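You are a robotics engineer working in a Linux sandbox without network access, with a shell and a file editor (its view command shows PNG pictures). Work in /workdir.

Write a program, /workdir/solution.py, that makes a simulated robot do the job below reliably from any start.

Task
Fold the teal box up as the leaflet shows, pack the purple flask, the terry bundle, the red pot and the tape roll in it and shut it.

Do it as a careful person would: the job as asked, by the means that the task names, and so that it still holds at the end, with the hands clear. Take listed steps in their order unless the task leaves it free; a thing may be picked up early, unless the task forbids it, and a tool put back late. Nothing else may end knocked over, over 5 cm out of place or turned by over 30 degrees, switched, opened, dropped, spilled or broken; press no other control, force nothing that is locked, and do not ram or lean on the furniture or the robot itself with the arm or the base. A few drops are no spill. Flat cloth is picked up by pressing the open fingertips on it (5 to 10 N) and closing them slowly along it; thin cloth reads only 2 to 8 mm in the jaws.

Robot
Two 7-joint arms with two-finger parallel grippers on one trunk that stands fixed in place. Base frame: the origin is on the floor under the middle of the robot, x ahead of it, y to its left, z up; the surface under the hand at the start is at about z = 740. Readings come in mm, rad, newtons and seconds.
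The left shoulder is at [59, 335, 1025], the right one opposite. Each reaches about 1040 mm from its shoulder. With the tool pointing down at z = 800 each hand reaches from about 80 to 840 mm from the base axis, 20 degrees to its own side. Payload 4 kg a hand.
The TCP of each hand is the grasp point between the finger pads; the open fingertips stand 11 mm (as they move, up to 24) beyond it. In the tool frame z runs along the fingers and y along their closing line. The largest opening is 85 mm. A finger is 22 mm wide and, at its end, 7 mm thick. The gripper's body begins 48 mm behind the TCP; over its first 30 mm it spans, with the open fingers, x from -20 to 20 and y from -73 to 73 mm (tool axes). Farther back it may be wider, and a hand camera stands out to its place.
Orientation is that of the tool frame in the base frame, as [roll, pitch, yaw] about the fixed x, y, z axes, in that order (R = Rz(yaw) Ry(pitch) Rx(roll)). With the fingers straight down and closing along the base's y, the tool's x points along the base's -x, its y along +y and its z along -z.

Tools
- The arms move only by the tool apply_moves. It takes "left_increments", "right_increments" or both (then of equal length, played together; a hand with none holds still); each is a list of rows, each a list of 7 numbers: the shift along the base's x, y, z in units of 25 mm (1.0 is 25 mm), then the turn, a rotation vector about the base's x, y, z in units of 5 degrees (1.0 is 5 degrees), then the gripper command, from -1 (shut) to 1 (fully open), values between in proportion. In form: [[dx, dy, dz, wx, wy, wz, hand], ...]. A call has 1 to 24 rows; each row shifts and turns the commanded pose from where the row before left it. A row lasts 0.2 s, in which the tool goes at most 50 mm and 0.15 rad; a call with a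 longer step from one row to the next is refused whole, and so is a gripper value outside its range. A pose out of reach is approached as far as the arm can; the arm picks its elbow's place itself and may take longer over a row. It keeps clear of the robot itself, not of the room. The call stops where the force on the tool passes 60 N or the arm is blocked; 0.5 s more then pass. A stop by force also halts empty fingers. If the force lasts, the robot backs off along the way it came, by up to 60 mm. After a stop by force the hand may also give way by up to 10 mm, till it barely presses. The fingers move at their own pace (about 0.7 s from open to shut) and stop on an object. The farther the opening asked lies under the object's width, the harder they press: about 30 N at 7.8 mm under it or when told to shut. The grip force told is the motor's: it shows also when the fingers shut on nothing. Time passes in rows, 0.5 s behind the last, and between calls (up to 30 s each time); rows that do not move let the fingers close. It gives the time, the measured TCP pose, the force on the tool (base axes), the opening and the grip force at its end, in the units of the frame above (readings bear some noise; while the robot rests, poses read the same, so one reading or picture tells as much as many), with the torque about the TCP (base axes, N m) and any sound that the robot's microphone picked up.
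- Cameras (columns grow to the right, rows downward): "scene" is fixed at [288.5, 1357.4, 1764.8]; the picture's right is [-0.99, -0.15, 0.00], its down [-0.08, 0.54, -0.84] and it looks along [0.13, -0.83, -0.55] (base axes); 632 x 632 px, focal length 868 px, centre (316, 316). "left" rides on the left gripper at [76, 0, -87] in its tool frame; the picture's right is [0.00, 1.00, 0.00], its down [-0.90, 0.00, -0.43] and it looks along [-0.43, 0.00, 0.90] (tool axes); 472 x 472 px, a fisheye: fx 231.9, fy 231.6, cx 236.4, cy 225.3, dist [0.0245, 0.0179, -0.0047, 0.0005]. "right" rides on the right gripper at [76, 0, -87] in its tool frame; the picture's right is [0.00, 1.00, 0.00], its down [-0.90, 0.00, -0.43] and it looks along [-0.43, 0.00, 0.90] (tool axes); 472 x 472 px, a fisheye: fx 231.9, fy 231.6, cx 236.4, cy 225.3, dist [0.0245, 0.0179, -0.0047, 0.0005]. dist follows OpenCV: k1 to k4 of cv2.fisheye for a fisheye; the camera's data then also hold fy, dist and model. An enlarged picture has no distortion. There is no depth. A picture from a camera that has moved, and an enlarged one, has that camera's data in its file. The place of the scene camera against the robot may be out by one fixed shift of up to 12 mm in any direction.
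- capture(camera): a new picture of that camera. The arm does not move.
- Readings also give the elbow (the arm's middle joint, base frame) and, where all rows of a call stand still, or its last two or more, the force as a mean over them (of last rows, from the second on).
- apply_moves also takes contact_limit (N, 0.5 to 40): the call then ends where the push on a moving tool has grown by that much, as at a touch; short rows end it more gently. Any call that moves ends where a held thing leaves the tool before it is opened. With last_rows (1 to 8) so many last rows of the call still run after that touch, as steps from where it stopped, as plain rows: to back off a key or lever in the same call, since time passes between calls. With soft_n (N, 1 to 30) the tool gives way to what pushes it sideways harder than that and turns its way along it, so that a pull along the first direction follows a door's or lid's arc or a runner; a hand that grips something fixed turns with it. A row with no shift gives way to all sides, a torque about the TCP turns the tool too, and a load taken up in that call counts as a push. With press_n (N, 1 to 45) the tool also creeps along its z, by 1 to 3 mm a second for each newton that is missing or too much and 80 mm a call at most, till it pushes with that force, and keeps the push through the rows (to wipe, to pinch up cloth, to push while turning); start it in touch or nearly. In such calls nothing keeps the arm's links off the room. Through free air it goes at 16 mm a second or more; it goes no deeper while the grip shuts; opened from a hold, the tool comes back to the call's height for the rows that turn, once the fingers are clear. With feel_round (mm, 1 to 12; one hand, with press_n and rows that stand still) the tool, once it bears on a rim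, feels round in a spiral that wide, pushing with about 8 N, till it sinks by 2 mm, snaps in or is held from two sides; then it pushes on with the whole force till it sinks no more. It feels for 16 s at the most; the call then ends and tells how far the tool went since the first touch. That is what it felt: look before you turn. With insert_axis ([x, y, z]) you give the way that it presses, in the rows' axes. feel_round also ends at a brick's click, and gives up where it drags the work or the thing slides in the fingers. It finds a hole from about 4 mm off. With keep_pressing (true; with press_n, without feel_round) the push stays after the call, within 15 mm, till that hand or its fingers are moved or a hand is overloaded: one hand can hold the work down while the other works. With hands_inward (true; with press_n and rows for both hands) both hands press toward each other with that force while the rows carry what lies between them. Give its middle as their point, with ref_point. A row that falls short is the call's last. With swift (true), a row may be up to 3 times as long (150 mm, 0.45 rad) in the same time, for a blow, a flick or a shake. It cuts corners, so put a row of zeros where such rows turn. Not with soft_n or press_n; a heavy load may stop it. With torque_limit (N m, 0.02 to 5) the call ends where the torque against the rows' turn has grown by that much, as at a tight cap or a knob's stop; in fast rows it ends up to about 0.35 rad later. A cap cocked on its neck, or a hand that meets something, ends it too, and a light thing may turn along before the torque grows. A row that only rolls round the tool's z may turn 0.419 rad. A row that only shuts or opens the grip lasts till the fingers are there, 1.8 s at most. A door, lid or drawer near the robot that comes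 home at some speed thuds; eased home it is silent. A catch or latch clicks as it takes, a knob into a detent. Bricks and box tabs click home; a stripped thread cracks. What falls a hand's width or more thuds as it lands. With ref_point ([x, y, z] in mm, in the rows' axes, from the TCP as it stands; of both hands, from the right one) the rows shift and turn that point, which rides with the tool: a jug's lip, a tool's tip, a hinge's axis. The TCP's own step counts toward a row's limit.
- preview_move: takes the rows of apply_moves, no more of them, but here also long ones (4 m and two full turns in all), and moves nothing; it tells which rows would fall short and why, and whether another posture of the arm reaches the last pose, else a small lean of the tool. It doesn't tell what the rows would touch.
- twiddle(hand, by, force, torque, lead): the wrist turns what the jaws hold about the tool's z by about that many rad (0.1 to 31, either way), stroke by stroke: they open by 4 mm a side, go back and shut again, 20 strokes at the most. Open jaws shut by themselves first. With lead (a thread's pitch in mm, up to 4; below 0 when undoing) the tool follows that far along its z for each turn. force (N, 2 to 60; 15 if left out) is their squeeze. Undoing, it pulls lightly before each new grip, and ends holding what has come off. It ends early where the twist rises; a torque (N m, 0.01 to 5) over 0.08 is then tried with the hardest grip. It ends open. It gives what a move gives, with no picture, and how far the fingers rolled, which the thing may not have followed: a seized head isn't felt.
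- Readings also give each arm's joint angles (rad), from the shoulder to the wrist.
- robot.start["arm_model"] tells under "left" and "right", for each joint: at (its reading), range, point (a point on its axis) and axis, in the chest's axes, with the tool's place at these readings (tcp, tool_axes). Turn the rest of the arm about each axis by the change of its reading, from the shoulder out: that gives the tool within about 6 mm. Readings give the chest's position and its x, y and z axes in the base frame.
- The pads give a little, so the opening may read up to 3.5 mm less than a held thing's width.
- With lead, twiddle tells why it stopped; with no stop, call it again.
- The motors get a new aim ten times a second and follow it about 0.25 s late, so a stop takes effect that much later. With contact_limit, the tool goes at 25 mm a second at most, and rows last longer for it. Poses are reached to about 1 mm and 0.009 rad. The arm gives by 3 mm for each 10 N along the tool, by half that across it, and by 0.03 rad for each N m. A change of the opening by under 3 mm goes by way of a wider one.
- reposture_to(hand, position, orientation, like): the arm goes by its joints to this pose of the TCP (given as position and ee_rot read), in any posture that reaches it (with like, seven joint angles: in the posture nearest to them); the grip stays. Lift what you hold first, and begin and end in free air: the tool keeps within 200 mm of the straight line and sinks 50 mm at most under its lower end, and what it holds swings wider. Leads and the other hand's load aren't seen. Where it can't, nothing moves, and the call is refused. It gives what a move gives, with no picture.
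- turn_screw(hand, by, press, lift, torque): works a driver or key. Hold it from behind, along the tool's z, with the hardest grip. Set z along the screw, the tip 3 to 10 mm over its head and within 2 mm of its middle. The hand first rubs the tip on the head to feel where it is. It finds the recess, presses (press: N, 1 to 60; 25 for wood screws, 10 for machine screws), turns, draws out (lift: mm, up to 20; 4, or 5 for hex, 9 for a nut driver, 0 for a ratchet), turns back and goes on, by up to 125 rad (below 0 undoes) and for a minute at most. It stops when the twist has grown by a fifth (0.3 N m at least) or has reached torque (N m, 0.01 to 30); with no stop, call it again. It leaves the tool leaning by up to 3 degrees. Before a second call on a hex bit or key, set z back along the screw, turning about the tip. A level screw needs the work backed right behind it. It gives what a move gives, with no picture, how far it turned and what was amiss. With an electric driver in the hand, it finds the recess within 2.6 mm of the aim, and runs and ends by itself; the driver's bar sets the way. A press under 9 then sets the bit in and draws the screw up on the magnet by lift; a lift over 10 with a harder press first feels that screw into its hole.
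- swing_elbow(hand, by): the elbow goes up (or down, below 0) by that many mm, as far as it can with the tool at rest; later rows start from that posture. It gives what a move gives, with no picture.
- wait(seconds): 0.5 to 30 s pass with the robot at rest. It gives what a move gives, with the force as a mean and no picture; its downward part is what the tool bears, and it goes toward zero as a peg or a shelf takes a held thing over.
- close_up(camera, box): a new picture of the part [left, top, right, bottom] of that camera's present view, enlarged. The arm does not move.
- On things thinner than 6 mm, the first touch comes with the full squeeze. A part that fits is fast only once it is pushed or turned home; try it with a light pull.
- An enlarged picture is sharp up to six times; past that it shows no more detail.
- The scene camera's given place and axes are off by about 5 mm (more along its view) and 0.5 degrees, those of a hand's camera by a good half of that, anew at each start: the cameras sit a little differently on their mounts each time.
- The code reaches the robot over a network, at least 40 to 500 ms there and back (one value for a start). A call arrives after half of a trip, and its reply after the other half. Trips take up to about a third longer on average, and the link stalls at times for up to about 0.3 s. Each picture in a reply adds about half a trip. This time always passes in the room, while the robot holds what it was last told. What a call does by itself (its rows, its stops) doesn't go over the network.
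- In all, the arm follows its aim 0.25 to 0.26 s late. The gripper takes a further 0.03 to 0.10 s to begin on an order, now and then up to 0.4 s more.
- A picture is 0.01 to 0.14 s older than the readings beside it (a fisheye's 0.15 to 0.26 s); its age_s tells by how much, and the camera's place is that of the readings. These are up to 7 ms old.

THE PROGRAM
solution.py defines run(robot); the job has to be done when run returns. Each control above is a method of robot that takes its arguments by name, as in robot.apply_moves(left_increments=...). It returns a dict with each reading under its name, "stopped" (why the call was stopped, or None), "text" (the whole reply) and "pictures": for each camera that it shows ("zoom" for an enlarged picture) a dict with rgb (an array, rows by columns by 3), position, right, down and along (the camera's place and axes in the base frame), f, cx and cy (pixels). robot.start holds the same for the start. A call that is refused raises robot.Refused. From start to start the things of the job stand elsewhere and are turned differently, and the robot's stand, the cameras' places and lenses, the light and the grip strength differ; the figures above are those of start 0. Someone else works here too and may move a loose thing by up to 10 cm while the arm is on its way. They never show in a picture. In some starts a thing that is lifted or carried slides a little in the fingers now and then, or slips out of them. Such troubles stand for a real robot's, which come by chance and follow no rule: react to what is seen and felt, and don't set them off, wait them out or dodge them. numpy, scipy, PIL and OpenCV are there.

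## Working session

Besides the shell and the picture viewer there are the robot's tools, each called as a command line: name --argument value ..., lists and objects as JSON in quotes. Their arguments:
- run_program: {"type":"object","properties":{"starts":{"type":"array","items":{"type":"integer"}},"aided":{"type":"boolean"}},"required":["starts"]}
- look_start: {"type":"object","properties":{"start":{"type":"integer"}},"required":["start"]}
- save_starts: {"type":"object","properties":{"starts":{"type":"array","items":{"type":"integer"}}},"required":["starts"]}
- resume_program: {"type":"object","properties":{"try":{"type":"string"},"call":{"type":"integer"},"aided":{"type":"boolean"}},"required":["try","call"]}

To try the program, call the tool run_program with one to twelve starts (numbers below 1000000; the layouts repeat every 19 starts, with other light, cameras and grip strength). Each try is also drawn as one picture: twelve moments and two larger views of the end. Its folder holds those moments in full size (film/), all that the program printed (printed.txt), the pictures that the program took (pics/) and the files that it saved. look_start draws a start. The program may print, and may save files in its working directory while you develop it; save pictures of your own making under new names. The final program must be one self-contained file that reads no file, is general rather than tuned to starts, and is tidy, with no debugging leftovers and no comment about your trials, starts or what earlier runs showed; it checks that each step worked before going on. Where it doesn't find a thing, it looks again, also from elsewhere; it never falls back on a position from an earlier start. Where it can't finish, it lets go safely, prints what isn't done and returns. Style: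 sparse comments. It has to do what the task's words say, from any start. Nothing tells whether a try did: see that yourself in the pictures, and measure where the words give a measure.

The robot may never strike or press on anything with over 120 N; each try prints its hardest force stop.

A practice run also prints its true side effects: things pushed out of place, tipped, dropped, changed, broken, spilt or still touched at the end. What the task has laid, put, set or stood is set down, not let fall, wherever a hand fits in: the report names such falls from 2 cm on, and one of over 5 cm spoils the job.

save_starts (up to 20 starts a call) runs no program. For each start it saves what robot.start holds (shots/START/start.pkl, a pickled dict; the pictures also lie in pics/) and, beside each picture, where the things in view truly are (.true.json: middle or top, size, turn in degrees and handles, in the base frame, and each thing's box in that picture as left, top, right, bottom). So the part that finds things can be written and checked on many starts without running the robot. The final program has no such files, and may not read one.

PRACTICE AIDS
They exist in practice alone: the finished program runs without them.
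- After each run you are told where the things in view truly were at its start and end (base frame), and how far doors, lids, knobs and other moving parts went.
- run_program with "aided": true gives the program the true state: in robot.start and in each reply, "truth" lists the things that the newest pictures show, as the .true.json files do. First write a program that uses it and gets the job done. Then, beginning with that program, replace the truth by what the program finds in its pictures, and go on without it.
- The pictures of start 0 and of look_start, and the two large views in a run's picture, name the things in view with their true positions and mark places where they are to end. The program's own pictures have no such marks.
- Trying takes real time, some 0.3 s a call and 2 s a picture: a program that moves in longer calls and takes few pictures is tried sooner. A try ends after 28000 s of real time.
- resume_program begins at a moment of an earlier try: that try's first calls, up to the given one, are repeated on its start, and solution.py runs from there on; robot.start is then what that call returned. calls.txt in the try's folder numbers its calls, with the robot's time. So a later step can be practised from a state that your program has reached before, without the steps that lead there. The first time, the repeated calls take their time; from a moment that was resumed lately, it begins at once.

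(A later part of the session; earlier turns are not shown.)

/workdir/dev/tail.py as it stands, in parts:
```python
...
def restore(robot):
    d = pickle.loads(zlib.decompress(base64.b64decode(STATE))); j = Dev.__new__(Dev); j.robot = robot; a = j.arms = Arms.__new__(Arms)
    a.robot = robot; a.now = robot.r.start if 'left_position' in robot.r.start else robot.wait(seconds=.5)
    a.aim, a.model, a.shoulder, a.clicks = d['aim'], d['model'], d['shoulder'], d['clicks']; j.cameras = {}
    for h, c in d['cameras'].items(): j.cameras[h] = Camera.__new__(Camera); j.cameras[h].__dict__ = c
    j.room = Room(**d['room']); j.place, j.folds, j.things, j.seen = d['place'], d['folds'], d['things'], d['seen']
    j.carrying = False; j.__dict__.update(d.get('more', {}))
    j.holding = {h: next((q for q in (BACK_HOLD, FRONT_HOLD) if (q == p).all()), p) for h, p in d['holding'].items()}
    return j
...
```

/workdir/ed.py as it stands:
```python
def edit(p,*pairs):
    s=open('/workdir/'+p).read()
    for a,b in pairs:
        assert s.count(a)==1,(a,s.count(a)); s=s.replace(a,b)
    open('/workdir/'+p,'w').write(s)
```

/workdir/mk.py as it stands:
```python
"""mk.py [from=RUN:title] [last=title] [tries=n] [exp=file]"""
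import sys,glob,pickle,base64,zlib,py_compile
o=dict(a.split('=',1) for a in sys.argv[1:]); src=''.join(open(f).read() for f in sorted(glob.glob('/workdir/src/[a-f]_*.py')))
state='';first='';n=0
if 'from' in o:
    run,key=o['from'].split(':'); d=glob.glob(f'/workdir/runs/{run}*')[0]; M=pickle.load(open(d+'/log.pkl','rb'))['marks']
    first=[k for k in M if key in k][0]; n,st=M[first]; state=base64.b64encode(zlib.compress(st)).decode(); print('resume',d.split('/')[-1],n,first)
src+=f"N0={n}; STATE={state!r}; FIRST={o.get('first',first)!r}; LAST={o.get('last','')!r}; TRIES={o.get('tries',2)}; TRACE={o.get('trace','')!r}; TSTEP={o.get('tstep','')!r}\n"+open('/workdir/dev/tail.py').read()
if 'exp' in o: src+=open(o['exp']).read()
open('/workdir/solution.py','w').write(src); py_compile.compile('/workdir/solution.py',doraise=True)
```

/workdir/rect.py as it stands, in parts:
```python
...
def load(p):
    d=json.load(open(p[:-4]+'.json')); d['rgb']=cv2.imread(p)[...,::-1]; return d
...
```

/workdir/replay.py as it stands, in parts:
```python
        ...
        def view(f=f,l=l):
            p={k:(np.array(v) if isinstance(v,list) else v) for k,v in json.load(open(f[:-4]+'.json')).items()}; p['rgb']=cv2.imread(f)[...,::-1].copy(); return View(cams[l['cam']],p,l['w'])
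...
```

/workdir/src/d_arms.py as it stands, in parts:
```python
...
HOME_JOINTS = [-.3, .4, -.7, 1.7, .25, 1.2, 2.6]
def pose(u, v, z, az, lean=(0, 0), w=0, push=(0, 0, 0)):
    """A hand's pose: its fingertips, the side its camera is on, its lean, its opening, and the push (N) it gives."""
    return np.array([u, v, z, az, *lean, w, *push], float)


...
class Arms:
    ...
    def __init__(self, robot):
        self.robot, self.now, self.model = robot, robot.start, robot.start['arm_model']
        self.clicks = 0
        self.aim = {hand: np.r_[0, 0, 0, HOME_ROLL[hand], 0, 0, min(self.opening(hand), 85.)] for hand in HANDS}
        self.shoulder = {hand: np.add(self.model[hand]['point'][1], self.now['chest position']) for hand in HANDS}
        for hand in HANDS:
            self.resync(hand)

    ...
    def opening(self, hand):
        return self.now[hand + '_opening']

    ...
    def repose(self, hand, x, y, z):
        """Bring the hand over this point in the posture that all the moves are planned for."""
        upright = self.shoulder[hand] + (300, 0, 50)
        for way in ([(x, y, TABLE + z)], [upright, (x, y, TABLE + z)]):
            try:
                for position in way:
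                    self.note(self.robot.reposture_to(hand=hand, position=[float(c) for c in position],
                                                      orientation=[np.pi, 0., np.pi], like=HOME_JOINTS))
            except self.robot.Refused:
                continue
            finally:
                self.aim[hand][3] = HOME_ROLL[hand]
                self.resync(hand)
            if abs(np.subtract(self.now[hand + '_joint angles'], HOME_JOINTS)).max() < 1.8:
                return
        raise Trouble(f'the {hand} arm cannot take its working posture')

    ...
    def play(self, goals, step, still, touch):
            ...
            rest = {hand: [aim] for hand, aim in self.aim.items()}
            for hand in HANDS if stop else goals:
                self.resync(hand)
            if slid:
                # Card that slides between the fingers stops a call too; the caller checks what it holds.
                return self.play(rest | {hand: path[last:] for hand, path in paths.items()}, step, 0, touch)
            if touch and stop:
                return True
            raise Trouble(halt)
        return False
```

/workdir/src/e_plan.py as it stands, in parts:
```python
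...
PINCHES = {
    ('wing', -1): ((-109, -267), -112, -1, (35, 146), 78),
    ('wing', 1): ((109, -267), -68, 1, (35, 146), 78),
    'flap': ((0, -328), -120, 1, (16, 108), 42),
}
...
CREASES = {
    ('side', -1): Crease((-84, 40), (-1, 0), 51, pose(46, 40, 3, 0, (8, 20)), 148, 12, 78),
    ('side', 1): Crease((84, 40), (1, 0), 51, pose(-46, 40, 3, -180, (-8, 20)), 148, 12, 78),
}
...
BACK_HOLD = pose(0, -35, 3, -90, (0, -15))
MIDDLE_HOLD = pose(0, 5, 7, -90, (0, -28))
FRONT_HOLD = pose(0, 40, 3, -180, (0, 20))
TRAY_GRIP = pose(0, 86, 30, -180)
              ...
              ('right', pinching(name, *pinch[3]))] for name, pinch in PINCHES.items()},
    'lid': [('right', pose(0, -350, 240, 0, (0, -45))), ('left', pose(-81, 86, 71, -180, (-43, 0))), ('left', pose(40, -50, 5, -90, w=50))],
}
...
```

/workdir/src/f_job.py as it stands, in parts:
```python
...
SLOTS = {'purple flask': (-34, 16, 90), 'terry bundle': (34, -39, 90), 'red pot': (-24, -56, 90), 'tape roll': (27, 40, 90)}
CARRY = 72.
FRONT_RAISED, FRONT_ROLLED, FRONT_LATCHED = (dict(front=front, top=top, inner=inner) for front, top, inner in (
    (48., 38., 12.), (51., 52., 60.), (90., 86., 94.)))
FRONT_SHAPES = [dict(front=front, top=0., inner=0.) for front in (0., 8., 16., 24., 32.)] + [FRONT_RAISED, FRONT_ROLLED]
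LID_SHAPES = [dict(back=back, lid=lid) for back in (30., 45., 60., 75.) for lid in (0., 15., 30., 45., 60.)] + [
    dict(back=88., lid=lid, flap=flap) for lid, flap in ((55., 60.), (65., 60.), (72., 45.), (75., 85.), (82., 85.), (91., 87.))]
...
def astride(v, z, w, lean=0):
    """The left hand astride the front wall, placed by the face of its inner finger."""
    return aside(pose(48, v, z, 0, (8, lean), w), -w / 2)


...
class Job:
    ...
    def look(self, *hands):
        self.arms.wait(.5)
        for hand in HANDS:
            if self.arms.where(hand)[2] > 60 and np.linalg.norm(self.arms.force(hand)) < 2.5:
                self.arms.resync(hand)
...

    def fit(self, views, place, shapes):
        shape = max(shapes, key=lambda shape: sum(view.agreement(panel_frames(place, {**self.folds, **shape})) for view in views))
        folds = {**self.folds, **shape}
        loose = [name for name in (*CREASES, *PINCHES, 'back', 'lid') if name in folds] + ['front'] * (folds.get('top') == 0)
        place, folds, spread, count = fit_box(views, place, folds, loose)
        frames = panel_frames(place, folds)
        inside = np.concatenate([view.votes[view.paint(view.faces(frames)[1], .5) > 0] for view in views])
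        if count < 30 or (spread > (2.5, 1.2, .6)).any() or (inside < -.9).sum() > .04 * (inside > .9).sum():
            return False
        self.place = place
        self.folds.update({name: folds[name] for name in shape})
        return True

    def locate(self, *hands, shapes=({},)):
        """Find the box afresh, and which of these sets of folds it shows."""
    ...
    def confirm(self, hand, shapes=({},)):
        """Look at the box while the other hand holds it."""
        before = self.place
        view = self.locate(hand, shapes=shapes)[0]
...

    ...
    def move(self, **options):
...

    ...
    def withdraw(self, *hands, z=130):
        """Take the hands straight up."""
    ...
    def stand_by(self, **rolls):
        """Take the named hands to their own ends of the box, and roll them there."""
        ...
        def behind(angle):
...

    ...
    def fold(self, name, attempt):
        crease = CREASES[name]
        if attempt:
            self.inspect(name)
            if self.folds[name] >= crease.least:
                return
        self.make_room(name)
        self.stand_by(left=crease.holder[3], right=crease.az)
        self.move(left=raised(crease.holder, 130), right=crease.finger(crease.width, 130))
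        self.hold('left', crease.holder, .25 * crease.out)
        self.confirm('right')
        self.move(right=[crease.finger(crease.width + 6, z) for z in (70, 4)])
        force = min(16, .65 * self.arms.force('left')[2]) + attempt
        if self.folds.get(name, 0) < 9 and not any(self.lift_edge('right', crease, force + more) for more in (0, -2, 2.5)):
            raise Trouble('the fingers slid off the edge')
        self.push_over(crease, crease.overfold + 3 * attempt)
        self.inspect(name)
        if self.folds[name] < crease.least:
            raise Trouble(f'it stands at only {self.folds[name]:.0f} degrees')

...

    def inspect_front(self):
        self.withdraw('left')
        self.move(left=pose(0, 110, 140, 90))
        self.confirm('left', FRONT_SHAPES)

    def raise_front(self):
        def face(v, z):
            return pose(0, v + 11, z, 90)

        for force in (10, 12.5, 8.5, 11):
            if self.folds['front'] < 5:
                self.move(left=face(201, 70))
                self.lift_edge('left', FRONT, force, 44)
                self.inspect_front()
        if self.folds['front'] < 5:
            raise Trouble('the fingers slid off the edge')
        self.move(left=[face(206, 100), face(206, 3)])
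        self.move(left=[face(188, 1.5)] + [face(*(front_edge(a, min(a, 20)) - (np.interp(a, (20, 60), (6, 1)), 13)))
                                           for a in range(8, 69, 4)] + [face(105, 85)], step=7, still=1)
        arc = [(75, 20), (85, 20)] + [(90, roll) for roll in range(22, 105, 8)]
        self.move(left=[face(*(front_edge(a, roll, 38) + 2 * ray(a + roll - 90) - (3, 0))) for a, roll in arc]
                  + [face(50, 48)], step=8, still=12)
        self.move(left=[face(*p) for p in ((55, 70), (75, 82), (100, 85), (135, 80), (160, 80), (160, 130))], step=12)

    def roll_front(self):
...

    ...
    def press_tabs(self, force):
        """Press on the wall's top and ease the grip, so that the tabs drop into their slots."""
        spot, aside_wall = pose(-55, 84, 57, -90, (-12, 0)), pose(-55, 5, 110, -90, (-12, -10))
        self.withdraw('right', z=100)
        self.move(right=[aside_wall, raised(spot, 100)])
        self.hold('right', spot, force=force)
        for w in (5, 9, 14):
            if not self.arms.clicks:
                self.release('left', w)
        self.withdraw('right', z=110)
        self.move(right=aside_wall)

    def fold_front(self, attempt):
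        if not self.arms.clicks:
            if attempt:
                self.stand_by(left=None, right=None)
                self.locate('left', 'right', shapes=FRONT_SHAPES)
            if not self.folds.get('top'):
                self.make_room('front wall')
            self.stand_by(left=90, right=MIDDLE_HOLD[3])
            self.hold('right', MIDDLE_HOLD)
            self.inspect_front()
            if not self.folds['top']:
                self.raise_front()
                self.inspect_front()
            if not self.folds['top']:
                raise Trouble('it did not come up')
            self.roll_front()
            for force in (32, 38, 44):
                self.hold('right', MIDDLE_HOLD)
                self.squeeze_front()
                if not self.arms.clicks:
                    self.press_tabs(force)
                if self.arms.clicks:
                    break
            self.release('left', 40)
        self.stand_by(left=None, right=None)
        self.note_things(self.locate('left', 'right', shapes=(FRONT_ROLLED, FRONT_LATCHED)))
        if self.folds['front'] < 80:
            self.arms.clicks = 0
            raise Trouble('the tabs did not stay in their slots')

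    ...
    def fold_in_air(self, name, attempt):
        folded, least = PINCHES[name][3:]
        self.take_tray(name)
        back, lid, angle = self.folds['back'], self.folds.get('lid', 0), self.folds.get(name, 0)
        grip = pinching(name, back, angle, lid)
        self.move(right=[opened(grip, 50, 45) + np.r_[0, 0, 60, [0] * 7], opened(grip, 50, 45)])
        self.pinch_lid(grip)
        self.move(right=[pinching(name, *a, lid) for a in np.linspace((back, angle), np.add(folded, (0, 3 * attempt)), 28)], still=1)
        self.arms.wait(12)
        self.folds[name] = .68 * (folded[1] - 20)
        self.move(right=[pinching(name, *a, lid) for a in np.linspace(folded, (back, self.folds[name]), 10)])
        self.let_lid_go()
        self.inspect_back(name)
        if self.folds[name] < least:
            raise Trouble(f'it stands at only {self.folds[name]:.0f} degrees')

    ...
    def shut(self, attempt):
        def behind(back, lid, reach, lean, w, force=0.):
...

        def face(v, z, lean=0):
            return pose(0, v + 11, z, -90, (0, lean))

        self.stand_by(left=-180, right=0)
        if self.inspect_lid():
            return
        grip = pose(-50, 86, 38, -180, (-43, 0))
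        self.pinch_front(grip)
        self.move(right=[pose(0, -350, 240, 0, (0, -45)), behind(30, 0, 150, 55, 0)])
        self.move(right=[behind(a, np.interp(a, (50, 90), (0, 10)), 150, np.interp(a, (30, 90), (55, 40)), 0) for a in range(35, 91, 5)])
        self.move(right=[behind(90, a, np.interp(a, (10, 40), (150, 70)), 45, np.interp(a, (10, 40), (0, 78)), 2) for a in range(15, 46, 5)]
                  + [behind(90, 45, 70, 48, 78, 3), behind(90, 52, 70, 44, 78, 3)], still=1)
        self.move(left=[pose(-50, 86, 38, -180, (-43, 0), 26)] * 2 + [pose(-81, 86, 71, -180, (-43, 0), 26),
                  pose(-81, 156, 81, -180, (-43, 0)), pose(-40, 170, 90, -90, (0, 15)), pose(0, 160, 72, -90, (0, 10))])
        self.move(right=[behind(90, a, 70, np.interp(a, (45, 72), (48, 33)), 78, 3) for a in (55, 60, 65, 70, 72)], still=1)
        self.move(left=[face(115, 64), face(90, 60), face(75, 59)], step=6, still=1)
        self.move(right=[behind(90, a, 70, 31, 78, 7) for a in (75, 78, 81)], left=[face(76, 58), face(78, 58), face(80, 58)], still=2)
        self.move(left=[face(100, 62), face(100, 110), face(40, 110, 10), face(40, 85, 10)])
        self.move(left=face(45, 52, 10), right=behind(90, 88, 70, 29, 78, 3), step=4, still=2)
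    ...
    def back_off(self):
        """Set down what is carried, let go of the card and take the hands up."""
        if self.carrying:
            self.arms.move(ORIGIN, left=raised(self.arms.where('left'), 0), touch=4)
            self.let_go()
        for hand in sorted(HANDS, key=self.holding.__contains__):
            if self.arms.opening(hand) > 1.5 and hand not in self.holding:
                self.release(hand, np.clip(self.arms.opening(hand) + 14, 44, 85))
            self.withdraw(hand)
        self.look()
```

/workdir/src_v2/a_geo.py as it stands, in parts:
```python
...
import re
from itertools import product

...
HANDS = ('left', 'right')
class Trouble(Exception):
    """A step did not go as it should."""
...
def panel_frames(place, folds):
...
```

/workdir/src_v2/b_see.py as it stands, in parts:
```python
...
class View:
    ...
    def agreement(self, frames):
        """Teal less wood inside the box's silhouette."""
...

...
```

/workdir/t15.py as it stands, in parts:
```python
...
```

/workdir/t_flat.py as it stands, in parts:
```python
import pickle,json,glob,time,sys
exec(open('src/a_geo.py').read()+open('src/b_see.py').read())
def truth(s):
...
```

resume_program --try "045_start32" --call 206 --aided true

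```text
start 32: the program ran to its end; ended at 488 s after 11 calls; force stops 0; side effects: none; picture: runs/046_start32/film.png
truly, at the start (base frame, mm): teal box middle [376.0, -163.0, 741.0], turned 166.0 degrees; purple flask middle [336.0, 170.0, 753.0], turned 112.0 degrees; teal box inside top [375.0, -164.0, 743.0], turned 166.0 degrees; terry bundle middle [458.0, 256.0, 754.0], turned -126.0 degrees; red pot middle [485.0, 157.0, 752.0], turned -33.0 degrees; tape roll middle [638.0, 148.0, 749.0], turned 150.0 degrees; teal box left front ear middle [510.0, -78.0, 741.0], turned to -0.0 degrees (shut 90.0, open 0.0); leaflet middle [733.0, -165.0, 873.0], turned -94.0 degrees; teal box left side middle [482.0, -189.0, 741.0], turned to 0.0 degrees (shut 90.0, open 0.0); teal box front wall middle [404.0, -51.0, 741.0], turned to -0.0 degrees (shut 90.0, open 0.0); teal box wall top middle [411.0, -23.0, 741.0], turned to -0.0 degrees (shut 90.0, open 0.0); teal box inner wall middle [418.0, 4.0, 741.0], turned to -0.0 degrees (shut 90.0, open 0.0); teal box left back ear middle [454.0, -300.0, 741.0], turned to 0.0 degrees (shut 90.0, open 0.0); teal box back wall middle [348.0, -274.0, 741.0], turned to -0.0 degrees (shut 90.0, open 0.0); teal box right front ear middle [298.0, -24.0, 741.0], turned to -0.0 degrees (shut 90.0, open 0.0); teal box right side middle [269.0, -136.0, 741.0], turned to 0.0 degrees (shut 90.0, open 0.0)
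truly, at the end (base frame, mm): teal box middle [446.0, -66.0, 741.0], turned 175.0 degrees; purple flask middle [336.0, 170.0, 753.0], turned 112.0 degrees; teal box inside top [446.0, -67.0, 743.0], turned 175.0 degrees; terry bundle middle [458.0, 256.0, 754.0], turned -126.0 degrees; red pot middle [485.0, 157.0, 752.0], turned -33.0 degrees; tape roll middle [638.0, 148.0, 749.0], turned 150.0 degrees; teal box left back ear middle [494.0, -157.0, 768.0], turned to 88.2 degrees (shut 90.0, open 0.0); teal box left side middle [530.0, -74.0, 767.0], turned to 88.8 degrees (shut 90.0, open 0.0); teal box wall top middle [454.0, 20.0, 793.0], turned to 80.1 degrees (shut 90.0, open 0.0); teal box right back ear middle [382.0, -147.0, 768.0], turned to 88.3 degrees (shut 90.0, open 0.0); teal box back wall middle [435.0, -178.0, 752.0], turned to 24.1 degrees (shut 90.0, open 0.0); teal box right side middle [362.0, -58.0, 767.0], turned to 88.8 degrees (shut 90.0, open 0.0); teal box inner wall middle [454.0, 16.0, 769.0], turned to 99.0 degrees (shut 90.0, open 0.0); teal box front wall middle [455.0, 23.0, 767.0], turned to 89.5 degrees (shut 90.0, open 0.0); teal box right front ear middle [399.0, 25.0, 768.0], turned to 89.6 degrees (shut 90.0, open 0.0); teal box lid middle [426.0, -279.0, 794.0], turned to -2.4 degrees (shut 90.0, open 0.0)
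truly, parts that move: teal box left front ear turns from 90 (shut) to 0 (open) degrees: -0 at the start, -0 to 89.6 on the way, 89.6 at the end; teal box left side turns from 90 (shut) to 0 (open) degrees: 0 at the start, 0 to 88.9 on the way, 88.8 at the end; teal box front wall turns from 90 (shut) to 0 (open) degrees: -0 at the start, -0 to 90 on the way, 89.5 at the end; teal box wall top turns from 90 (shut) to 0 (open) degrees: -0 at the start, -0 to 80.7 on the way, 80.1 at the end; teal box inner wall turns from 90 (shut) to 0 (open) degrees: -0 at the start, -0 to 100.1 on the way, 99 at the end; teal box left back ear turns from 90 (shut) to 0 (open) degrees: 0 at the start, 0 to 88.8 on the way, 88.2 at the end; teal box back wall turns from 90 (shut) to 0 (open) degrees: -0 at the start, -0.2 to 81.8 on the way, 24.1 at the end; teal box right front ear turns from 90 (shut) to 0 (open) degrees: -0 at the start, -0 to 89.6 on the way, 89.6 at the end
near wing @206   heard thud call 210
   @212 L1090 l[2.3 84.3 31.1]F[0 -0 -1]w31.7 back=24 lid=-2 ERR[6.5 -116.1 0.4] tilt0
   @215 L1091 l[2.3 84.3 30.5]F[-0 -0 0]w0.0 ERR[6.5 -116.1 0.4] tilt0
  TROUBLE the front wall is not between the fingers @ 215 fold_in_air [1139, 1100, 1093]
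end 217 487.8
```

```bash
cd /workdir; python3 - <<'E'
from ed import edit
edit('dev/tail.py',("(BACK_HOLD, FRONT_HOLD) if","(BACK_HOLD, FRONT_HOLD, MIDDLE_HOLD, TRAY_GRIP) if"))
E
python3 mk.py from='045_start32:near wing' tries=1 trace=right,left tstep='wing,flap,shut'
```

```text
resume 045_start32 206 fold the near wing
```

resume_program --try "045_start32" --call 206 --aided true

```text
start 32: the program ran to its end; ended at 674 s after 120 calls; force stops 0; side effects: none; picture: runs/047_start32/film.png
truly, at the start (base frame, mm): teal box middle [376.0, -163.0, 741.0], turned 166.0 degrees; purple flask middle [336.0, 170.0, 753.0], turned 112.0 degrees; teal box inside top [375.0, -164.0, 743.0], turned 166.0 degrees; terry bundle middle [458.0, 256.0, 754.0], turned -126.0 degrees; red pot middle [485.0, 157.0, 752.0], turned -33.0 degrees; tape roll middle [638.0, 148.0, 749.0], turned 150.0 degrees; teal box left front ear middle [510.0, -78.0, 741.0], turned to -0.0 degrees (shut 90.0, open 0.0); leaflet middle [733.0, -165.0, 873.0], turned -94.0 degrees; teal box left side middle [482.0, -189.0, 741.0], turned to 0.0 degrees (shut 90.0, open 0.0); teal box front wall middle [404.0, -51.0, 741.0], turned to -0.0 degrees (shut 90.0, open 0.0); teal box wall top middle [411.0, -23.0, 741.0], turned to -0.0 degrees (shut 90.0, open 0.0); teal box inner wall middle [418.0, 4.0, 741.0], turned to -0.0 degrees (shut 90.0, open 0.0); teal box left back ear middle [454.0, -300.0, 741.0], turned to 0.0 degrees (shut 90.0, open 0.0); teal box back wall middle [348.0, -274.0, 741.0], turned to -0.0 degrees (shut 90.0, open 0.0); teal box right front ear middle [298.0, -24.0, 741.0], turned to -0.0 degrees (shut 90.0, open 0.0); teal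 box right side middle [269.0, -136.0, 741.0], turned to 0.0 degrees (shut 90.0, open 0.0)
truly, at the end (base frame, mm): teal box middle [454.0, -62.0, 741.0], turned 176.0 degrees; purple flask middle [336.0, 170.0, 753.0], turned 112.0 degrees; teal box inside top [454.0, -63.0, 743.0], turned 176.0 degrees; terry bundle middle [458.0, 256.0, 754.0], turned -126.0 degrees; red pot middle [485.0, 157.0, 752.0], turned -33.0 degrees; tape roll middle [638.0, 148.0, 749.0], turned 150.0 degrees; teal box wall top middle [461.0, 24.0, 793.0], turned to 79.9 degrees (shut 90.0, open 0.0); teal box inner wall middle [460.0, 20.0, 769.0], turned to 99.2 degrees (shut 90.0, open 0.0); teal box front wall middle [461.0, 27.0, 767.0], turned to 89.5 degrees (shut 90.0, open 0.0); teal box left front ear middle [516.0, 20.0, 768.0], turned to 89.6 degrees (shut 90.0, open 0.0); teal box right front ear middle [405.0, 28.0, 768.0], turned to 89.6 degrees (shut 90.0, open 0.0); teal box left side middle [539.0, -68.0, 767.0], turned to 88.8 degrees (shut 90.0, open 0.0); teal box lid flap middle [433.0, -355.0, 847.0], turned to 61.2 degrees (shut 90.0, open 0.0); teal box right side middle [370.0, -55.0, 767.0], turned to 88.8 degrees (shut 90.0, open 0.0); teal box left back ear middle [504.0, -152.0, 768.0], turned to 88.5 degrees (shut 90.0, open 0.0); teal box right back ear middle [392.0, -144.0, 768.0], turned to 88.5 degrees (shut 90.0, open 0.0)
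truly, parts that move: teal box left front ear turns from 90 (shut) to 0 (open) degrees: -0 at the start, -0 to 89.6 on the way, 89.6 at the end; teal box left side turns from 90 (shut) to 0 (open) degrees: 0 at the start, 0 to 88.8 on the way, 88.8 at the end; teal box front wall turns from 90 (shut) to 0 (open) degrees: -0 at the start, -0 to 89.7 on the way, 89.5 at the end; teal box wall top turns from 90 (shut) to 0 (open) degrees: -0 at the start, -0 to 80.4 on the way, 79.9 at the end; teal box inner wall turns from 90 (shut) to 0 (open) degrees: -0 at the start, -0 to 100.4 on the way, 99.2 at the end; teal box left back ear turns from 90 (shut) to 0 (open) degrees: 0 at the start, 0 to 88.7 on the way, 88.5 at the end; teal box back wall turns from 90 (shut) to 0 (open) degrees: -0 at the start, -0 to 34.5 on the way, 23.2 at the end; teal box right front ear turns from 90 (shut) to 0 (open) degrees: -0 at the start, -0 to 89.6 on the way, 89.6 at the end
near wing @206   @209 L1105 r[-49.9 -330.0 250.3]F[-0 0 0]w50.6 back=34
   @211 est back=34
   @214 L1142 r[-125.9 -271.7 126.7]F[1 1 0]w50.6
   @217 L1109 r[-108.9 -236.6 102.4]F[-1 -0 1]w50.6
   @220 L1110 r[-108.5 -235.6 102.3]F[0 -0 0]w2.8
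   @224 L1144 r[-55.0 -226.2 116.8]F[-3 -2 2]w3.8 flap=-22 w-=142 ERR[0.9 -2.2 0.2] tilt1
   @228 L1147 r[-83.0 -218.5 127.2]F[-0 -1 1]w2.7 flap=-10 w-=84
   @231 L1135 r[-85.8 -251.1 236.5]F[1 1 -0]w49.9
   @234 L1105 r[-49.8 -328.9 248.5]F[-1 1 -0]w49.9
   @236 est w-=84 ERR[-1.0 -0.9 0.8] tilt1
far wing @236   @243 L1090 l[0.3 88.4 29.8]F[-0 -0 0]w32.0 back=32 ERR[-1.6 -1.3 0.6] tilt0
   @246 L1091 l[1.4 87.9 29.9]F[0 -0 1]w9.6 ERR[-2.0 -1.7 0.1] tilt0
   @253 ERR[1.0 -1.8 0.2] tilt0
   drag [1 122 0] got [3 121 0] at [454 -61 -4]
   @257 L1090 l[0.8 83.1 32.4]F[-0 1 0]w31.9 ERR[1.0 -1.8 0.2] tilt0
   @260 L1091 l[2.3 84.5 31.9]F[-0 -0 0]w9.5 ERR[0.0 1.4 0.1] tilt0
   @263 L1105 r[-49.4 -331.8 247.2]F[0 1 0]w50.2 ERR[0.0 1.4 0.1] tilt0
   @265 est back=30
   @268 L1142 r[122.8 -277.4 115.3]F[0 0 -1]w50.2
   @271 L1109 r[106.7 -242.2 93.9]F[1 -1 -0]w50.2
   @274 L1110 r[107.0 -240.9 93.4]F[0 -0 0]w2.7 lid=-2
   @278 L1144 r[55.1 -226.7 118.3]F[4 -2 0]w3.5 w+=143 flap=-42
   @282 L1147 r[80.9 -225.8 119.3]F[1 -1 1]w2.8 w+=86 lid=-5 flap=-24
   @285 L1135 r[79.9 -262.2 228.0]F[0 -0 0]w50.8
   @288 L1105 r[-51.8 -327.9 250.8]F[-1 1 1]w50.8 back=34
   @290 est w+=79
flap @290   @293 L1105 r[-50.6 -330.0 250.9]F[1 -1 0]w50.8
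   @295 est back=29
   @298 L1142 r[-18.7 -333.4 138.7]F[-0 0 0]w50.8 lid=-3
   @301 L1109 r[1.1 -299.9 119.1]F[-0 -1 -0]w50.8
   @304 L1110 r[1.6 -299.6 119.4]F[0 -1 1]w2.9 flap=1
   @308 L1144 r[-0.4 -289.4 78.9]F[-0 4 -1]w2.9 lid=-1 flap=109
   @312 L1147 r[0.5 -281.8 129.6]F[-0 0 0]w2.5 flap=61
   @315 L1135 r[-28.1 -281.0 240.5]F[-0 1 1]w50.1
   @318 L1105 r[-51.1 -332.9 249.7]F[0 0 -0]w50.1 back=24
   @320 est flap=60
pack the purple flask @320  TROUBLE right hand out of reach, approached as far as the arm can @ 321 pack [1265, 857, 525]
end 326 673.7
```

```bash
cd /workdir; cat > rq.py <<'E'
import pickle,sys,glob
P=pickle.load(open(glob.glob(f'runs/{sys.argv[1]}*')[0]+'/log.pkl','rb')); h=sys.argv[4] if len(sys.argv)>4 else 'right'
for l in P['log']:
    if l['call']=='apply_moves' and int(sys.argv[2])<=l['n']<=int(sys.argv[3]):
        r=l['r']; print(l['n'],[round(x) for x in r[h+'_position']],[round(x,2) for x in r[h+'_joint angles']],[round(x) for x in r[h+'_elbow']],*[v for k,v in r.items() if 'reach' in k])
E
python3 rq.py 047 264 322
```

```text
266 [563, -365, 865] [-0.71, 1.36, -0.83, 0.85, -0.07, 1.76, 0.33] [368, -603, 1114]
269 [549, -329, 844] [-0.72, 1.35, -0.85, 1.01, -0.06, 1.61, 0.32] [364, -606, 1120]
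272 [551, -330, 845] [-0.72, 1.35, -0.85, 1.0, -0.05, 1.61, 0.32] [364, -608, 1121]
275 [492, -303, 882] [-1.19, 1.08, -1.38, 2.01, 0.72, 0.63, 1.58] [190, -676, 1228]
276 [484, -307, 876] [-1.28, 1.19, -1.42, 2.12, 0.9, 0.52, 1.8] [158, -704, 1189]
280 [518, -308, 878] [-0.99, 1.09, -1.23, 1.67, 0.4, 0.97, 1.26] [253, -647, 1225]
283 [514, -342, 985] [-1.07, 0.97, -1.35, 1.51, 0.3, 1.25, 1.27] [214, -634, 1268]
286 [378, -391, 1011] [-1.44, 0.47, -1.42, 1.84, 0.21, 1.22, 0.95] [74, -513, 1401]
291 [378, -393, 1011] [-1.44, 0.47, -1.41, 1.84, 0.21, 1.22, 0.94] [74, -516, 1402]
296 [398, -409, 888] [-1.76, 1.15, -1.07, 2.19, -0.28, 0.56, 0.78] [-22, -704, 1200]
299 [420, -377, 868] [-1.66, 1.22, -1.07, 2.24, -0.29, 0.39, 0.79] [19, -721, 1175]
302 [419, -379, 870] [-1.67, 1.22, -1.07, 2.23, -0.29, 0.41, 0.79] [14, -720, 1174]
305 [419, -346, 848] [-0.45, 0.93, -1.33, 2.52, -1.47, -1.46, 1.11] [354, -483, 1284]
306 [420, -338, 836] [-0.13, 1.0, -1.12, 2.43, -1.55, -1.63, 1.05] [406, -384, 1257]
310 [421, -343, 891] [-1.01, 0.94, -1.73, 2.5, -1.52, -1.18, 1.41] [226, -621, 1279]
313 [394, -340, 999] [-1.26, 0.82, -2.17, 2.33, -1.96, -1.28, 1.71] [138, -624, 1318]
316 [377, -396, 1010] [-1.11, 1.31, -2.27, 1.85, -2.22, -1.89, 3.06] [227, -701, 1137]
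321 [407, -418, 1007] [-1.0, 1.34, -2.29, 1.76, -2.1, -2.05, 3.06] [269, -682, 1122] row 2 (row 2: joint 6, 7 at its end (1 is at the shoulder); short by 14.0 mm and 0.035 rad)
322 [407, -419, 1006] [-1.0, 1.34, -2.29, 1.77, -2.1, -2.05, 3.06] [269, -682, 1122]
```

```bash
cd /workdir; python3 - <<'E'
from ed import edit
edit('src/e_plan.py',("-120, 1, (16, 108), 42)","-88, 1, (18, 106), 42)"),("((-109, -267), -112, -1, (35, 146), 78)","((-108, -266), -118, -1, (35, 146), 72)"),("-68, 1, (35, 146), 78)","-66, 1, (35, 146), 72)"))
edit('src/d_arms.py',
("        self.clicks = 0\n","        self.clicks, self.stuck = 0, set()\n"),
("""            if abs(np.subtract(self.now[hand + '_joint angles'], HOME_JOINTS)).max() < 1.8:
""","""            if abs(np.subtract(self.now[hand + '_joint angles'], HOME_JOINTS)).max() < 1.8:
                self.stuck.discard(hand)
"""),
("""            raise Trouble(halt)
""","""            self.stuck.update(hand for hand in HANDS if halt.startswith(hand + ' hand out of reach'))
            raise Trouble(halt)
"""))
edit('src/f_job.py',
("""        shape = max(shapes, key=lambda shape: sum(view.agreement(panel_frames(place, {**self.folds, **shape})) for view in views))
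        folds = {**self.folds, **shape}
        loose = [name for name in (*CREASES, *PINCHES, 'back', 'lid') if name in folds] + ['front'] * (folds.get('top') == 0)
""","""        shape = self.likeliest(views, place, shapes)
        folds = {**self.folds, **shape}
        loose = [name for name in (*CREASES, *PINCHES, 'back', 'lid') if name in folds]
        if folds.get('front', 90) < 80:
            loose += ['front', 'top', 'inner'] if folds['top'] else ['front']
"""),
("""    def fit(self, views, place, shapes):
""","""    def likeliest(self, views, place, shapes):
        return max(shapes, key=lambda shape: sum(view.agreement(panel_frames(place, self.folds | shape)) for view in views))

    def fit(self, views, place, shapes):
"""),
("""[dict(front=front, top=0., inner=0.) for front in (0., 8., 16., 24., 32.)] + [FRONT_RAISED, FRONT_ROLLED]""",
"""[dict(front=front, top=0., inner=0.) for front in (0., 8., 16., 24., 32.)] + [FRONT_RAISED, FRONT_ROLLED, FRONT_LATCHED]"""),
("""    def inspect_front(self):
        self.withdraw('left')
        self.move(left=pose(0, 110, 140, 90))
        self.confirm('left', FRONT_SHAPES)
""","""    def inspect_front(self):
        self.withdraw('left')
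        self.move(left=OVER_FRONT)
        self.confirm('left', FRONT_SHAPES)
"""),
("CARRY = 72.\n","CARRY = 72.\nOVER_FRONT = pose(0, 110, 140, 90)\n"),
("""(160, 80), (160, 130))], step=12)
""","""(160, 80), (160, 130))] + [OVER_FRONT], step=12)
        self.folds.update(self.likeliest(self.look('left'), self.place, FRONT_SHAPES[:-1]))
        if not self.folds['top']:
            raise Trouble('it did not come up')
"""),
("""        if not self.arms.clicks:
            if attempt:
                self.stand_by(left=None, right=None)
                self.locate('left', 'right', shapes=FRONT_SHAPES)
            if not self.folds.get('top'):
""","""        if attempt:
            self.stand_by(left=None, right=None)
            self.locate('left', 'right', shapes=FRONT_SHAPES)
        if not self.arms.clicks:
            if not self.folds.get('top'):
"""),
("""                self.raise_front()
                self.inspect_front()
            if not self.folds['top']:
                raise Trouble('it did not come up')
            self.roll_front()
""","""                self.raise_front()
            if self.folds['front'] < 80:
                self.roll_front()
            else:
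                self.move(left=[astride(64, 130, 40), astride(64, 60, 40), astride(64, 16, 32)], step=12)
"""),
("""            self.withdraw(hand)
        self.look()
""","""            if hand in self.arms.stuck:
                with suppress(Trouble):
                    self.withdraw(hand, z=200)
                self.arms.repose(hand, 440, self.arms.shoulder[hand][1], 270)
            self.withdraw(hand)
        self.look()
"""),
("""            if self.arms.opening(hand) > 1.5 and hand not in self.holding:
""","""            if self.arms.opening(hand) > 1.5:
"""),
("""        if self.folds[name] < least:
""","""        if self.folds[name] < least:
"""))
edit('src/a_geo.py',("from itertools","from contextlib import suppress\nfrom itertools"))
edit('dev/tail.py',("a.robot = robot;","a.robot = robot; a.stuck = set();"))
E
grep -n "def fold_front" -A34 src/f_job.py; python3 t15.py 2>&1 | head -0; python3 mk.py from='045_start32:near wing' tries=2 trace=right,left tstep='shut'
```

```text
360:    def fold_front(self, attempt):
361-        if attempt:
362-            self.stand_by(left=None, right=None)
363-            self.locate('left', 'right', shapes=FRONT_SHAPES)
364-        if not self.arms.clicks:
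365-            if not self.folds.get('top'):
366-                self.make_room('front wall')
367-            self.stand_by(left=90, right=MIDDLE_HOLD[3])
368-            self.hold('right', MIDDLE_HOLD)
369-            self.inspect_front()
370-            if not self.folds['top']:
371-                self.raise_front()
372-            if self.folds['front'] < 80:
373-                self.roll_front()
374-            else:
375-                self.move(left=[astride(64, 130, 40), astride(64, 60, 40), astride(64, 16, 32)], step=12)
376-            for force in (32, 38, 44):
377-                self.hold('right', MIDDLE_HOLD)
378-                self.squeeze_front()
379-                if not self.arms.clicks:
380-                    self.press_tabs(force)
381-                if self.arms.clicks:
382-                    break
383-            self.release('left', 40)
384-        self.stand_by(left=None, right=None)
385-        self.note_things(self.locate('left', 'right', shapes=(FRONT_ROLLED, FRONT_LATCHED)))
386-        if self.folds['front'] < 80:
387-            self.arms.clicks = 0
388-            raise Trouble('the tabs did not stay in their slots')
389-
390-    def pinch_front(self, grip):
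391-        back = -tool_axes(grip)[:, 2]
392-        clear = np.r_[grip[:3] + 70 * back, grip[3:6], 32, 0, 0, 0]
393-        self.move(left=[raised(clear, 140), clear, np.r_[grip[:6], 32, 0, 0, 0]])
394-        self.move(left=grip, still=3)
resume 045_start32 206 fold the near wing
```

resume_program --try "045_start32" --call 206 --aided true

```text
start 32: the program ran to its end; ended at 921 s after 233 calls; force stops 0; side effects: none; picture: runs/048_start32/film.png
truly, at the start (base frame, mm): teal box middle [376.0, -163.0, 741.0], turned 166.0 degrees; purple flask middle [336.0, 170.0, 753.0], turned 112.0 degrees; teal box inside top [375.0, -164.0, 743.0], turned 166.0 degrees; terry bundle middle [458.0, 256.0, 754.0], turned -126.0 degrees; red pot middle [485.0, 157.0, 752.0], turned -33.0 degrees; tape roll middle [638.0, 148.0, 749.0], turned 150.0 degrees; teal box left front ear middle [510.0, -78.0, 741.0], turned to -0.0 degrees (shut 90.0, open 0.0); leaflet middle [733.0, -165.0, 873.0], turned -94.0 degrees; teal box left side middle [482.0, -189.0, 741.0], turned to 0.0 degrees (shut 90.0, open 0.0); teal box front wall middle [404.0, -51.0, 741.0], turned to -0.0 degrees (shut 90.0, open 0.0); teal box wall top middle [411.0, -23.0, 741.0], turned to -0.0 degrees (shut 90.0, open 0.0); teal box inner wall middle [418.0, 4.0, 741.0], turned to -0.0 degrees (shut 90.0, open 0.0); teal box left back ear middle [454.0, -300.0, 741.0], turned to 0.0 degrees (shut 90.0, open 0.0); teal box back wall middle [348.0, -274.0, 741.0], turned to -0.0 degrees (shut 90.0, open 0.0); teal box right front ear middle [298.0, -24.0, 741.0], turned to -0.0 degrees (shut 90.0, open 0.0); teal box right side middle [269.0, -136.0, 741.0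], turned to 0.0 degrees (shut 90.0, open 0.0)
truly, at the end (base frame, mm): teal box middle [398.0, -117.0, 741.0], turned 176.0 degrees; purple flask middle [366.0, -90.0, 756.0], turned 86.0 degrees; teal box inside top [398.0, -118.0, 743.0], turned 176.0 degrees; terry bundle middle [430.0, -158.0, 757.0], turned -94.0 degrees; red pot middle [369.0, -171.0, 755.0], turned 32.0 degrees; tape roll middle [429.0, -81.0, 752.0], turned -158.0 degrees; teal box wall top middle [404.0, -31.0, 793.0], turned to 79.4 degrees (shut 90.0, open 0.0); teal box inner wall middle [404.0, -34.0, 769.0], turned to 99.7 degrees (shut 90.0, open 0.0); teal box front wall middle [404.0, -27.0, 767.0], turned to 89.5 degrees (shut 90.0, open 0.0); teal box right side middle [313.0, -111.0, 767.0], turned to 88.7 degrees (shut 90.0, open 0.0); teal box lid flap middle [376.0, -420.0, 823.0], turned to 61.6 degrees (shut 90.0, open 0.0); teal box left side middle [482.0, -122.0, 767.0], turned to 88.7 degrees (shut 90.0, open 0.0); teal box right back ear middle [336.0, -199.0, 768.0], turned to 88.5 degrees (shut 90.0, open 0.0); teal box left lid wing middle [463.0, -338.0, 800.0], turned to 85.8 degrees (shut 90.0, open 0.0); teal box left back ear middle [448.0, -207.0, 768.0], turned to 88.5 degrees (shut 90.0, open 0.0); teal box lid middle [382.0, -335.0, 780.0], turned to -2.9 degrees (shut 90.0, open 0.0)
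truly, parts that move: teal box left front ear turns from 90 (shut) to 0 (open) degrees: -0 at the start, -0 to 89.6 on the way, 89.6 at the end; teal box left side turns from 90 (shut) to 0 (open) degrees: 0 at the start, 0 to 88.8 on the way, 88.7 at the end; teal box front wall turns from 90 (shut) to 0 (open) degrees: -0 at the start, -0 to 90 on the way, 89.5 at the end; teal box wall top turns from 90 (shut) to 0 (open) degrees: -0 at the start, -0 to 80.4 on the way, 79.4 at the end; teal box inner wall turns from 90 (shut) to 0 (open) degrees: -0 at the start, -0 to 100.8 on the way, 99.7 at the end; teal box left back ear turns from 90 (shut) to 0 (open) degrees: 0 at the start, 0 to 88.7 on the way, 88.5 at the end; teal box back wall turns from 90 (shut) to 0 (open) degrees: -0 at the start, -0 to 34.5 on the way, 18.3 at the end; teal box right front ear turns from 90 (shut) to 0 (open) degrees: -0 at the start, -0 to 89.6 on the way, 89.6 at the end
near wing @206   @209 est back=34 back=34
   @220 est w-=85 flap=-9
far wing @220   @233 w-=85
   drag [-59 71 0] got [-56 69 0] at [395 -112 -4]
   @239 est back=31 back=32
   @250 est w+=82 flap=-16
flap @250   @253 est back=30
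   @264 est flap=57 back=29 flap=59
pack the purple flask @264   in purpl[-33 24 16] astray 3
pack the terry bundle @283   in purpl[-34 24 16] terry[35 -40 17] astray 2
pack the red pot @299   in purpl[-34 24 16] terry[35 -40 17] red p[-25 -56 15] astray 1
pack the tape roll @315   in purpl[-34 24 16] terry[35 -40 17] red p[-25 -56 15] tape [29 37 12] astray 0
shut the lid @331   @335 L1325 l[-69.4 107.6 167.5]F[-0 -0 -1]w0.0 w+=86
   @338 est back=28 est lid=0
   @341 L1102 l[-50.2 84.5 39.6]F[-0 -0 -1]w31.7
   @344 L1103 l[-49.4 85.4 39.4]F[0 -0 0]w9.6 inner=101
   @347 L1304 r[0.9 -264.8 94.3]F[0 1 -0]w0.0 lid=-3 flap=63
   @350 L1305 r[0.3 -71.0 198.0]F[-1 -0 0]w0.0 back=18
   @353 L1306 r[-0.2 -65.2 65.4]F[-0 0 0]w78.9
   @356 L1308 l[-0.5 163.4 73.2]F[1 0 1]w0.1
   @359 L1310 r[-0.6 -60.1 50.6]F[1 -0 -1]w78.9
   @362 L1311 l[0.4 86.5 58.9]F[-0 0 0]w0.1
   @365 L1312 l[-0.2 92.4 58.8]F[-0 -0 0]w0.1 r[-0.9 -58.5 39.9]F[-0 -0 -0]w78.9
   @368 L1313 l[-1.7 53.2 86.0]F[1 0 0]w0.1
   @371 L1314 l[-0.8 58.3 52.6]F[0 0 -0]w0.1 r[0.3 -57.8 33.8]F[-0 0 0]w78.9
   @374 L1316 r[0.3 -107.1 134.8]F[0 -0 1]w78.9
   @377 L1317 l[-0.6 113.7 150.7]F[0 -0 1]w0.1
   @381 L1325 l[-70.3 110.3 172.4]F[1 1 0]w0.1
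   @384 est back=20 est lid=-5 ERR[-0.2 -1.9 -0.1] tilt0
  TROUBLE it has sprung open @ 384 shut [1321]
   @389 L1325 l[-70.0 110.4 168.8]F[0 -1 -0]w0.1 ERR[-0.2 -1.9 -0.1] tilt0
   @392 est back=19 est lid=-4 ERR[-0.1 -1.4 -0.0] tilt0
   @395 L1102 l[-50.0 85.4 35.1]F[0 0 0]w31.5
   @398 L1103 l[-50.3 87.1 36.3]F[-0 0 -0]w9.4
   @401 L1304 r[0.1 -266.7 93.0]F[0 1 -0]w0.0
   @404 L1305 r[-3.2 -69.8 195.6]F[0 0 -0]w0.0
   @407 L1306 r[-2.9 -66.3 63.5]F[0 0 0]w78.4
   @410 L1308 l[-0.4 158.9 72.4]F[-0 -0 -0]w0.0
   @413 L1310 r[-0.6 -59.3 50.2]F[0 1 1]w78.4
   @416 L1311 l[-1.4 87.0 58.3]F[0 0 -0]w0.0
   @419 L1312 l[-0.7 92.3 58.4]F[-0 0 -0]w0.0 r[-1.2 -58.5 39.0]F[-0 0 0]w78.4
   @422 L1313 l[-0.2 52.3 84.4]F[0 0 1]w0.0
   @425 L1314 l[-0.2 57.6 51.6]F[-0 0 0]w0.0 r[-1.0 -57.7 34.0]F[0 0 -0]w78.4
   @428 L1316 r[-0.6 -108.1 133.7]F[-0 0 -1]w78.4
   @431 L1317 l[-0.5 112.0 150.6]F[1 -0 -0]w0.0
   @435 L1325 l[-73.2 110.4 168.8]F[-0 -1 1]w0.0
   @438 est back=19 est lid=-4
  TROUBLE it has sprung open @ 438 shut [1321]
end 439 920.8
```

```bash
cd /workdir; python3 - <<'E'
from ed import edit
edit('src/f_job.py',
("""        self.move(right=[pose(0, -350, 240, 0, (0, -45)), behind(30, 0, 150, 55, 0)])
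        self.move(right=[behind(a, np.interp(a, (50, 90), (0, 10)), 150, np.interp(a, (30, 90), (55, 40)), 0) for a in range(35, 91, 5)])
""","""        under = np.clip(self.folds['back'] + self.folds['lid'] - 8, 8, 24)
        self.move(right=[pose(0, -350, 240, 0, (0, -45)), behind(under, 0, 215, 55, 0), behind(under, 0, 150, 55, 0)])
        self.move(right=[behind(a, np.interp(a, (50, 90), (0, 10)), 150, np.interp(a, (30, 90), (55, 40)), 0) for a in range(25, 91, 5)])
"""),
("for back in (30., 45., 60., 75.)","for back in (15., 30., 45., 60., 75.)"))
edit('src/e_plan.py',("('right', pose(0, -350, 240, 0, (0, -45))), ","('right', pose(0, -350, 240, 0, (0, -45))), ('right', pose(0, -345, 70, 0, (0, -55))),\n            "))
E
python3 mk.py from='048_start32:shut' tries=1 trace=right,left tstep='shut'
```

```text
resume 048_start32 331 shut the lid
```

resume_program --try "048_start32" --call 331 --aided true

```text
start 32: the program ran to its end; ended at 840 s after 53 calls; force stops 0; side effects: none; picture: runs/049_start32/film.png
truly, at the start (base frame, mm): teal box middle [376.0, -163.0, 741.0], turned 166.0 degrees; purple flask middle [336.0, 170.0, 753.0], turned 112.0 degrees; teal box inside top [375.0, -164.0, 743.0], turned 166.0 degrees; terry bundle middle [458.0, 256.0, 754.0], turned -126.0 degrees; red pot middle [485.0, 157.0, 752.0], turned -33.0 degrees; tape roll middle [638.0, 148.0, 749.0], turned 150.0 degrees; teal box left front ear middle [510.0, -78.0, 741.0], turned to -0.0 degrees (shut 90.0, open 0.0); leaflet middle [733.0, -165.0, 873.0], turned -94.0 degrees; teal box left side middle [482.0, -189.0, 741.0], turned to 0.0 degrees (shut 90.0, open 0.0); teal box front wall middle [404.0, -51.0, 741.0], turned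 to -0.0 degrees (shut 90.0, open 0.0); teal box wall top middle [411.0, -23.0, 741.0], turned to -0.0 degrees (shut 90.0, open 0.0); teal box inner wall middle [418.0, 4.0, 741.0], turned to -0.0 degrees (shut 90.0, open 0.0); teal box left back ear middle [454.0, -300.0, 741.0], turned to 0.0 degrees (shut 90.0, open 0.0); teal box back wall middle [348.0, -274.0, 741.0], turned to -0.0 degrees (shut 90.0, open 0.0); teal box right front ear middle [298.0, -24.0, 741.0], turned to -0.0 degrees (shut 90.0, open 0.0); teal box right side middle [269.0, -136.0, 741.0], turned to 0.0 degrees (shut 90.0, open 0.0)
truly, at the end (base frame, mm): teal box wall top middle [405.0, -28.0, 793.0], turned to 79.5 degrees (shut 90.0, open 0.0); teal box inner wall middle [404.0, -32.0, 769.0], turned to 99.5 degrees (shut 90.0, open 0.0); teal box front wall middle [405.0, -25.0, 767.0], turned to 89.5 degrees (shut 90.0, open 0.0); teal box lid flap middle [404.0, -36.0, 768.0], turned to 89.3 degrees (shut 90.0, open 0.0); teal box lid middle [399.0, -119.0, 791.0], turned to 91.0 degrees (shut 90.0, open 0.0); teal box right lid wing middle [319.0, -111.0, 771.0], turned to 87.9 degrees (shut 90.0, open 0.0); teal box right side middle [315.0, -109.0, 767.0], turned to 89.3 degrees (shut 90.0, open 0.0); teal box left lid wing middle [479.0, -121.0, 771.0], turned to 87.9 degrees (shut 90.0, open 0.0); teal box left side middle [483.0, -120.0, 767.0], turned to 89.3 degrees (shut 90.0, open 0.0); teal box back wall middle [393.0, -203.0, 767.0], turned to 90.2 degrees (shut 90.0, open 0.0); leaflet middle [733.0, -165.0, 873.0], turned -94.0 degrees
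truly, parts that move: teal box left front ear turns from 90 (shut) to 0 (open) degrees: -0 at the start, -0 to 89.6 on the way, 89.6 at the end; teal box left side turns from 90 (shut) to 0 (open) degrees: 0 at the start, 0 to 89.3 on the way, 89.3 at the end; teal box front wall turns from 90 (shut) to 0 (open) degrees: -0 at the start, -0 to 90 on the way, 89.5 at the end; teal box wall top turns from 90 (shut) to 0 (open) degrees: -0 at the start, -0 to 80.4 on the way, 79.5 at the end; teal box inner wall turns from 90 (shut) to 0 (open) degrees: -0 at the start, -0 to 100.6 on the way, 99.5 at the end; teal box left back ear turns from 90 (shut) to 0 (open) degrees: 0 at the start, 0 to 90.1 on the way, 89.7 at the end; teal box back wall turns from 90 (shut) to 0 (open) degrees: -0 at the start, -0 to 90.5 on the way, 90.2 at the end; teal box right front ear turns from 90 (shut) to 0 (open) degrees: -0 at the start, -0 to 89.6 on the way, 89.6 at the end
shut the lid @331   @335 L1327 l[-69.0 107.9 167.9]F[-0 0 1]w0.0 w+=86
   @338 est back=28 est lid=1
   @341 L1103 l[-50.8 84.5 39.6]F[0 -0 0]w31.8
   @344 L1104 l[-49.9 85.0 39.3]F[-0 -0 0]w9.5
   @347 L1306 r[0.5 -280.5 64.1]F[0 1 -0]w0.1
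   @350 L1307 r[1.9 -70.5 199.3]F[1 -1 -0]w0.1 back=90 lid=9
   @353 L1308 r[-0.2 -66.2 66.2]F[1 -2 1]w78.9 inner=101 lid=51
   @356 L1310 l[-0.7 163.2 73.5]F[0 0 -1]w0.0
   @359 L1312 r[-0.4 -60.6 51.1]F[-0 0 2]w78.3 lid=71 w-=87
   @362 L1313 l[-0.3 87.2 58.3]F[1 2 0]w0.0 flap=103
   @365 L1314 l[-0.7 91.7 58.8]F[0 0 -0]w0.0 r[-0.2 -58.9 42.0]F[-0 -1 4]w78.8 lid=81 flap=96
   @368 L1315 l[-1.6 52.9 85.4]F[0 0 0]w0.0
   @371 L1316 l[-1.4 57.7 53.0]F[-0 -1 2]w0.0 r[0.1 -58.0 34.5]F[-0 0 -0]w78.3 w+=88 lid=91 flap=90
   @374 L1318 r[0.6 -107.2 135.6]F[-0 -1 0]w78.3
   @377 L1319 l[-1.5 113.4 150.7]F[-0 0 1]w0.0
   @381 L1327 l[-70.8 110.7 173.0]F[0 0 -0]w0.0
   @384 est back=90 est lid=89
end 384 838.4
```

```bash
cd /workdir; rm -rf src_v3; cp -r src src_v3; python3 mk.py tries=3
```

```text
(no output)
```

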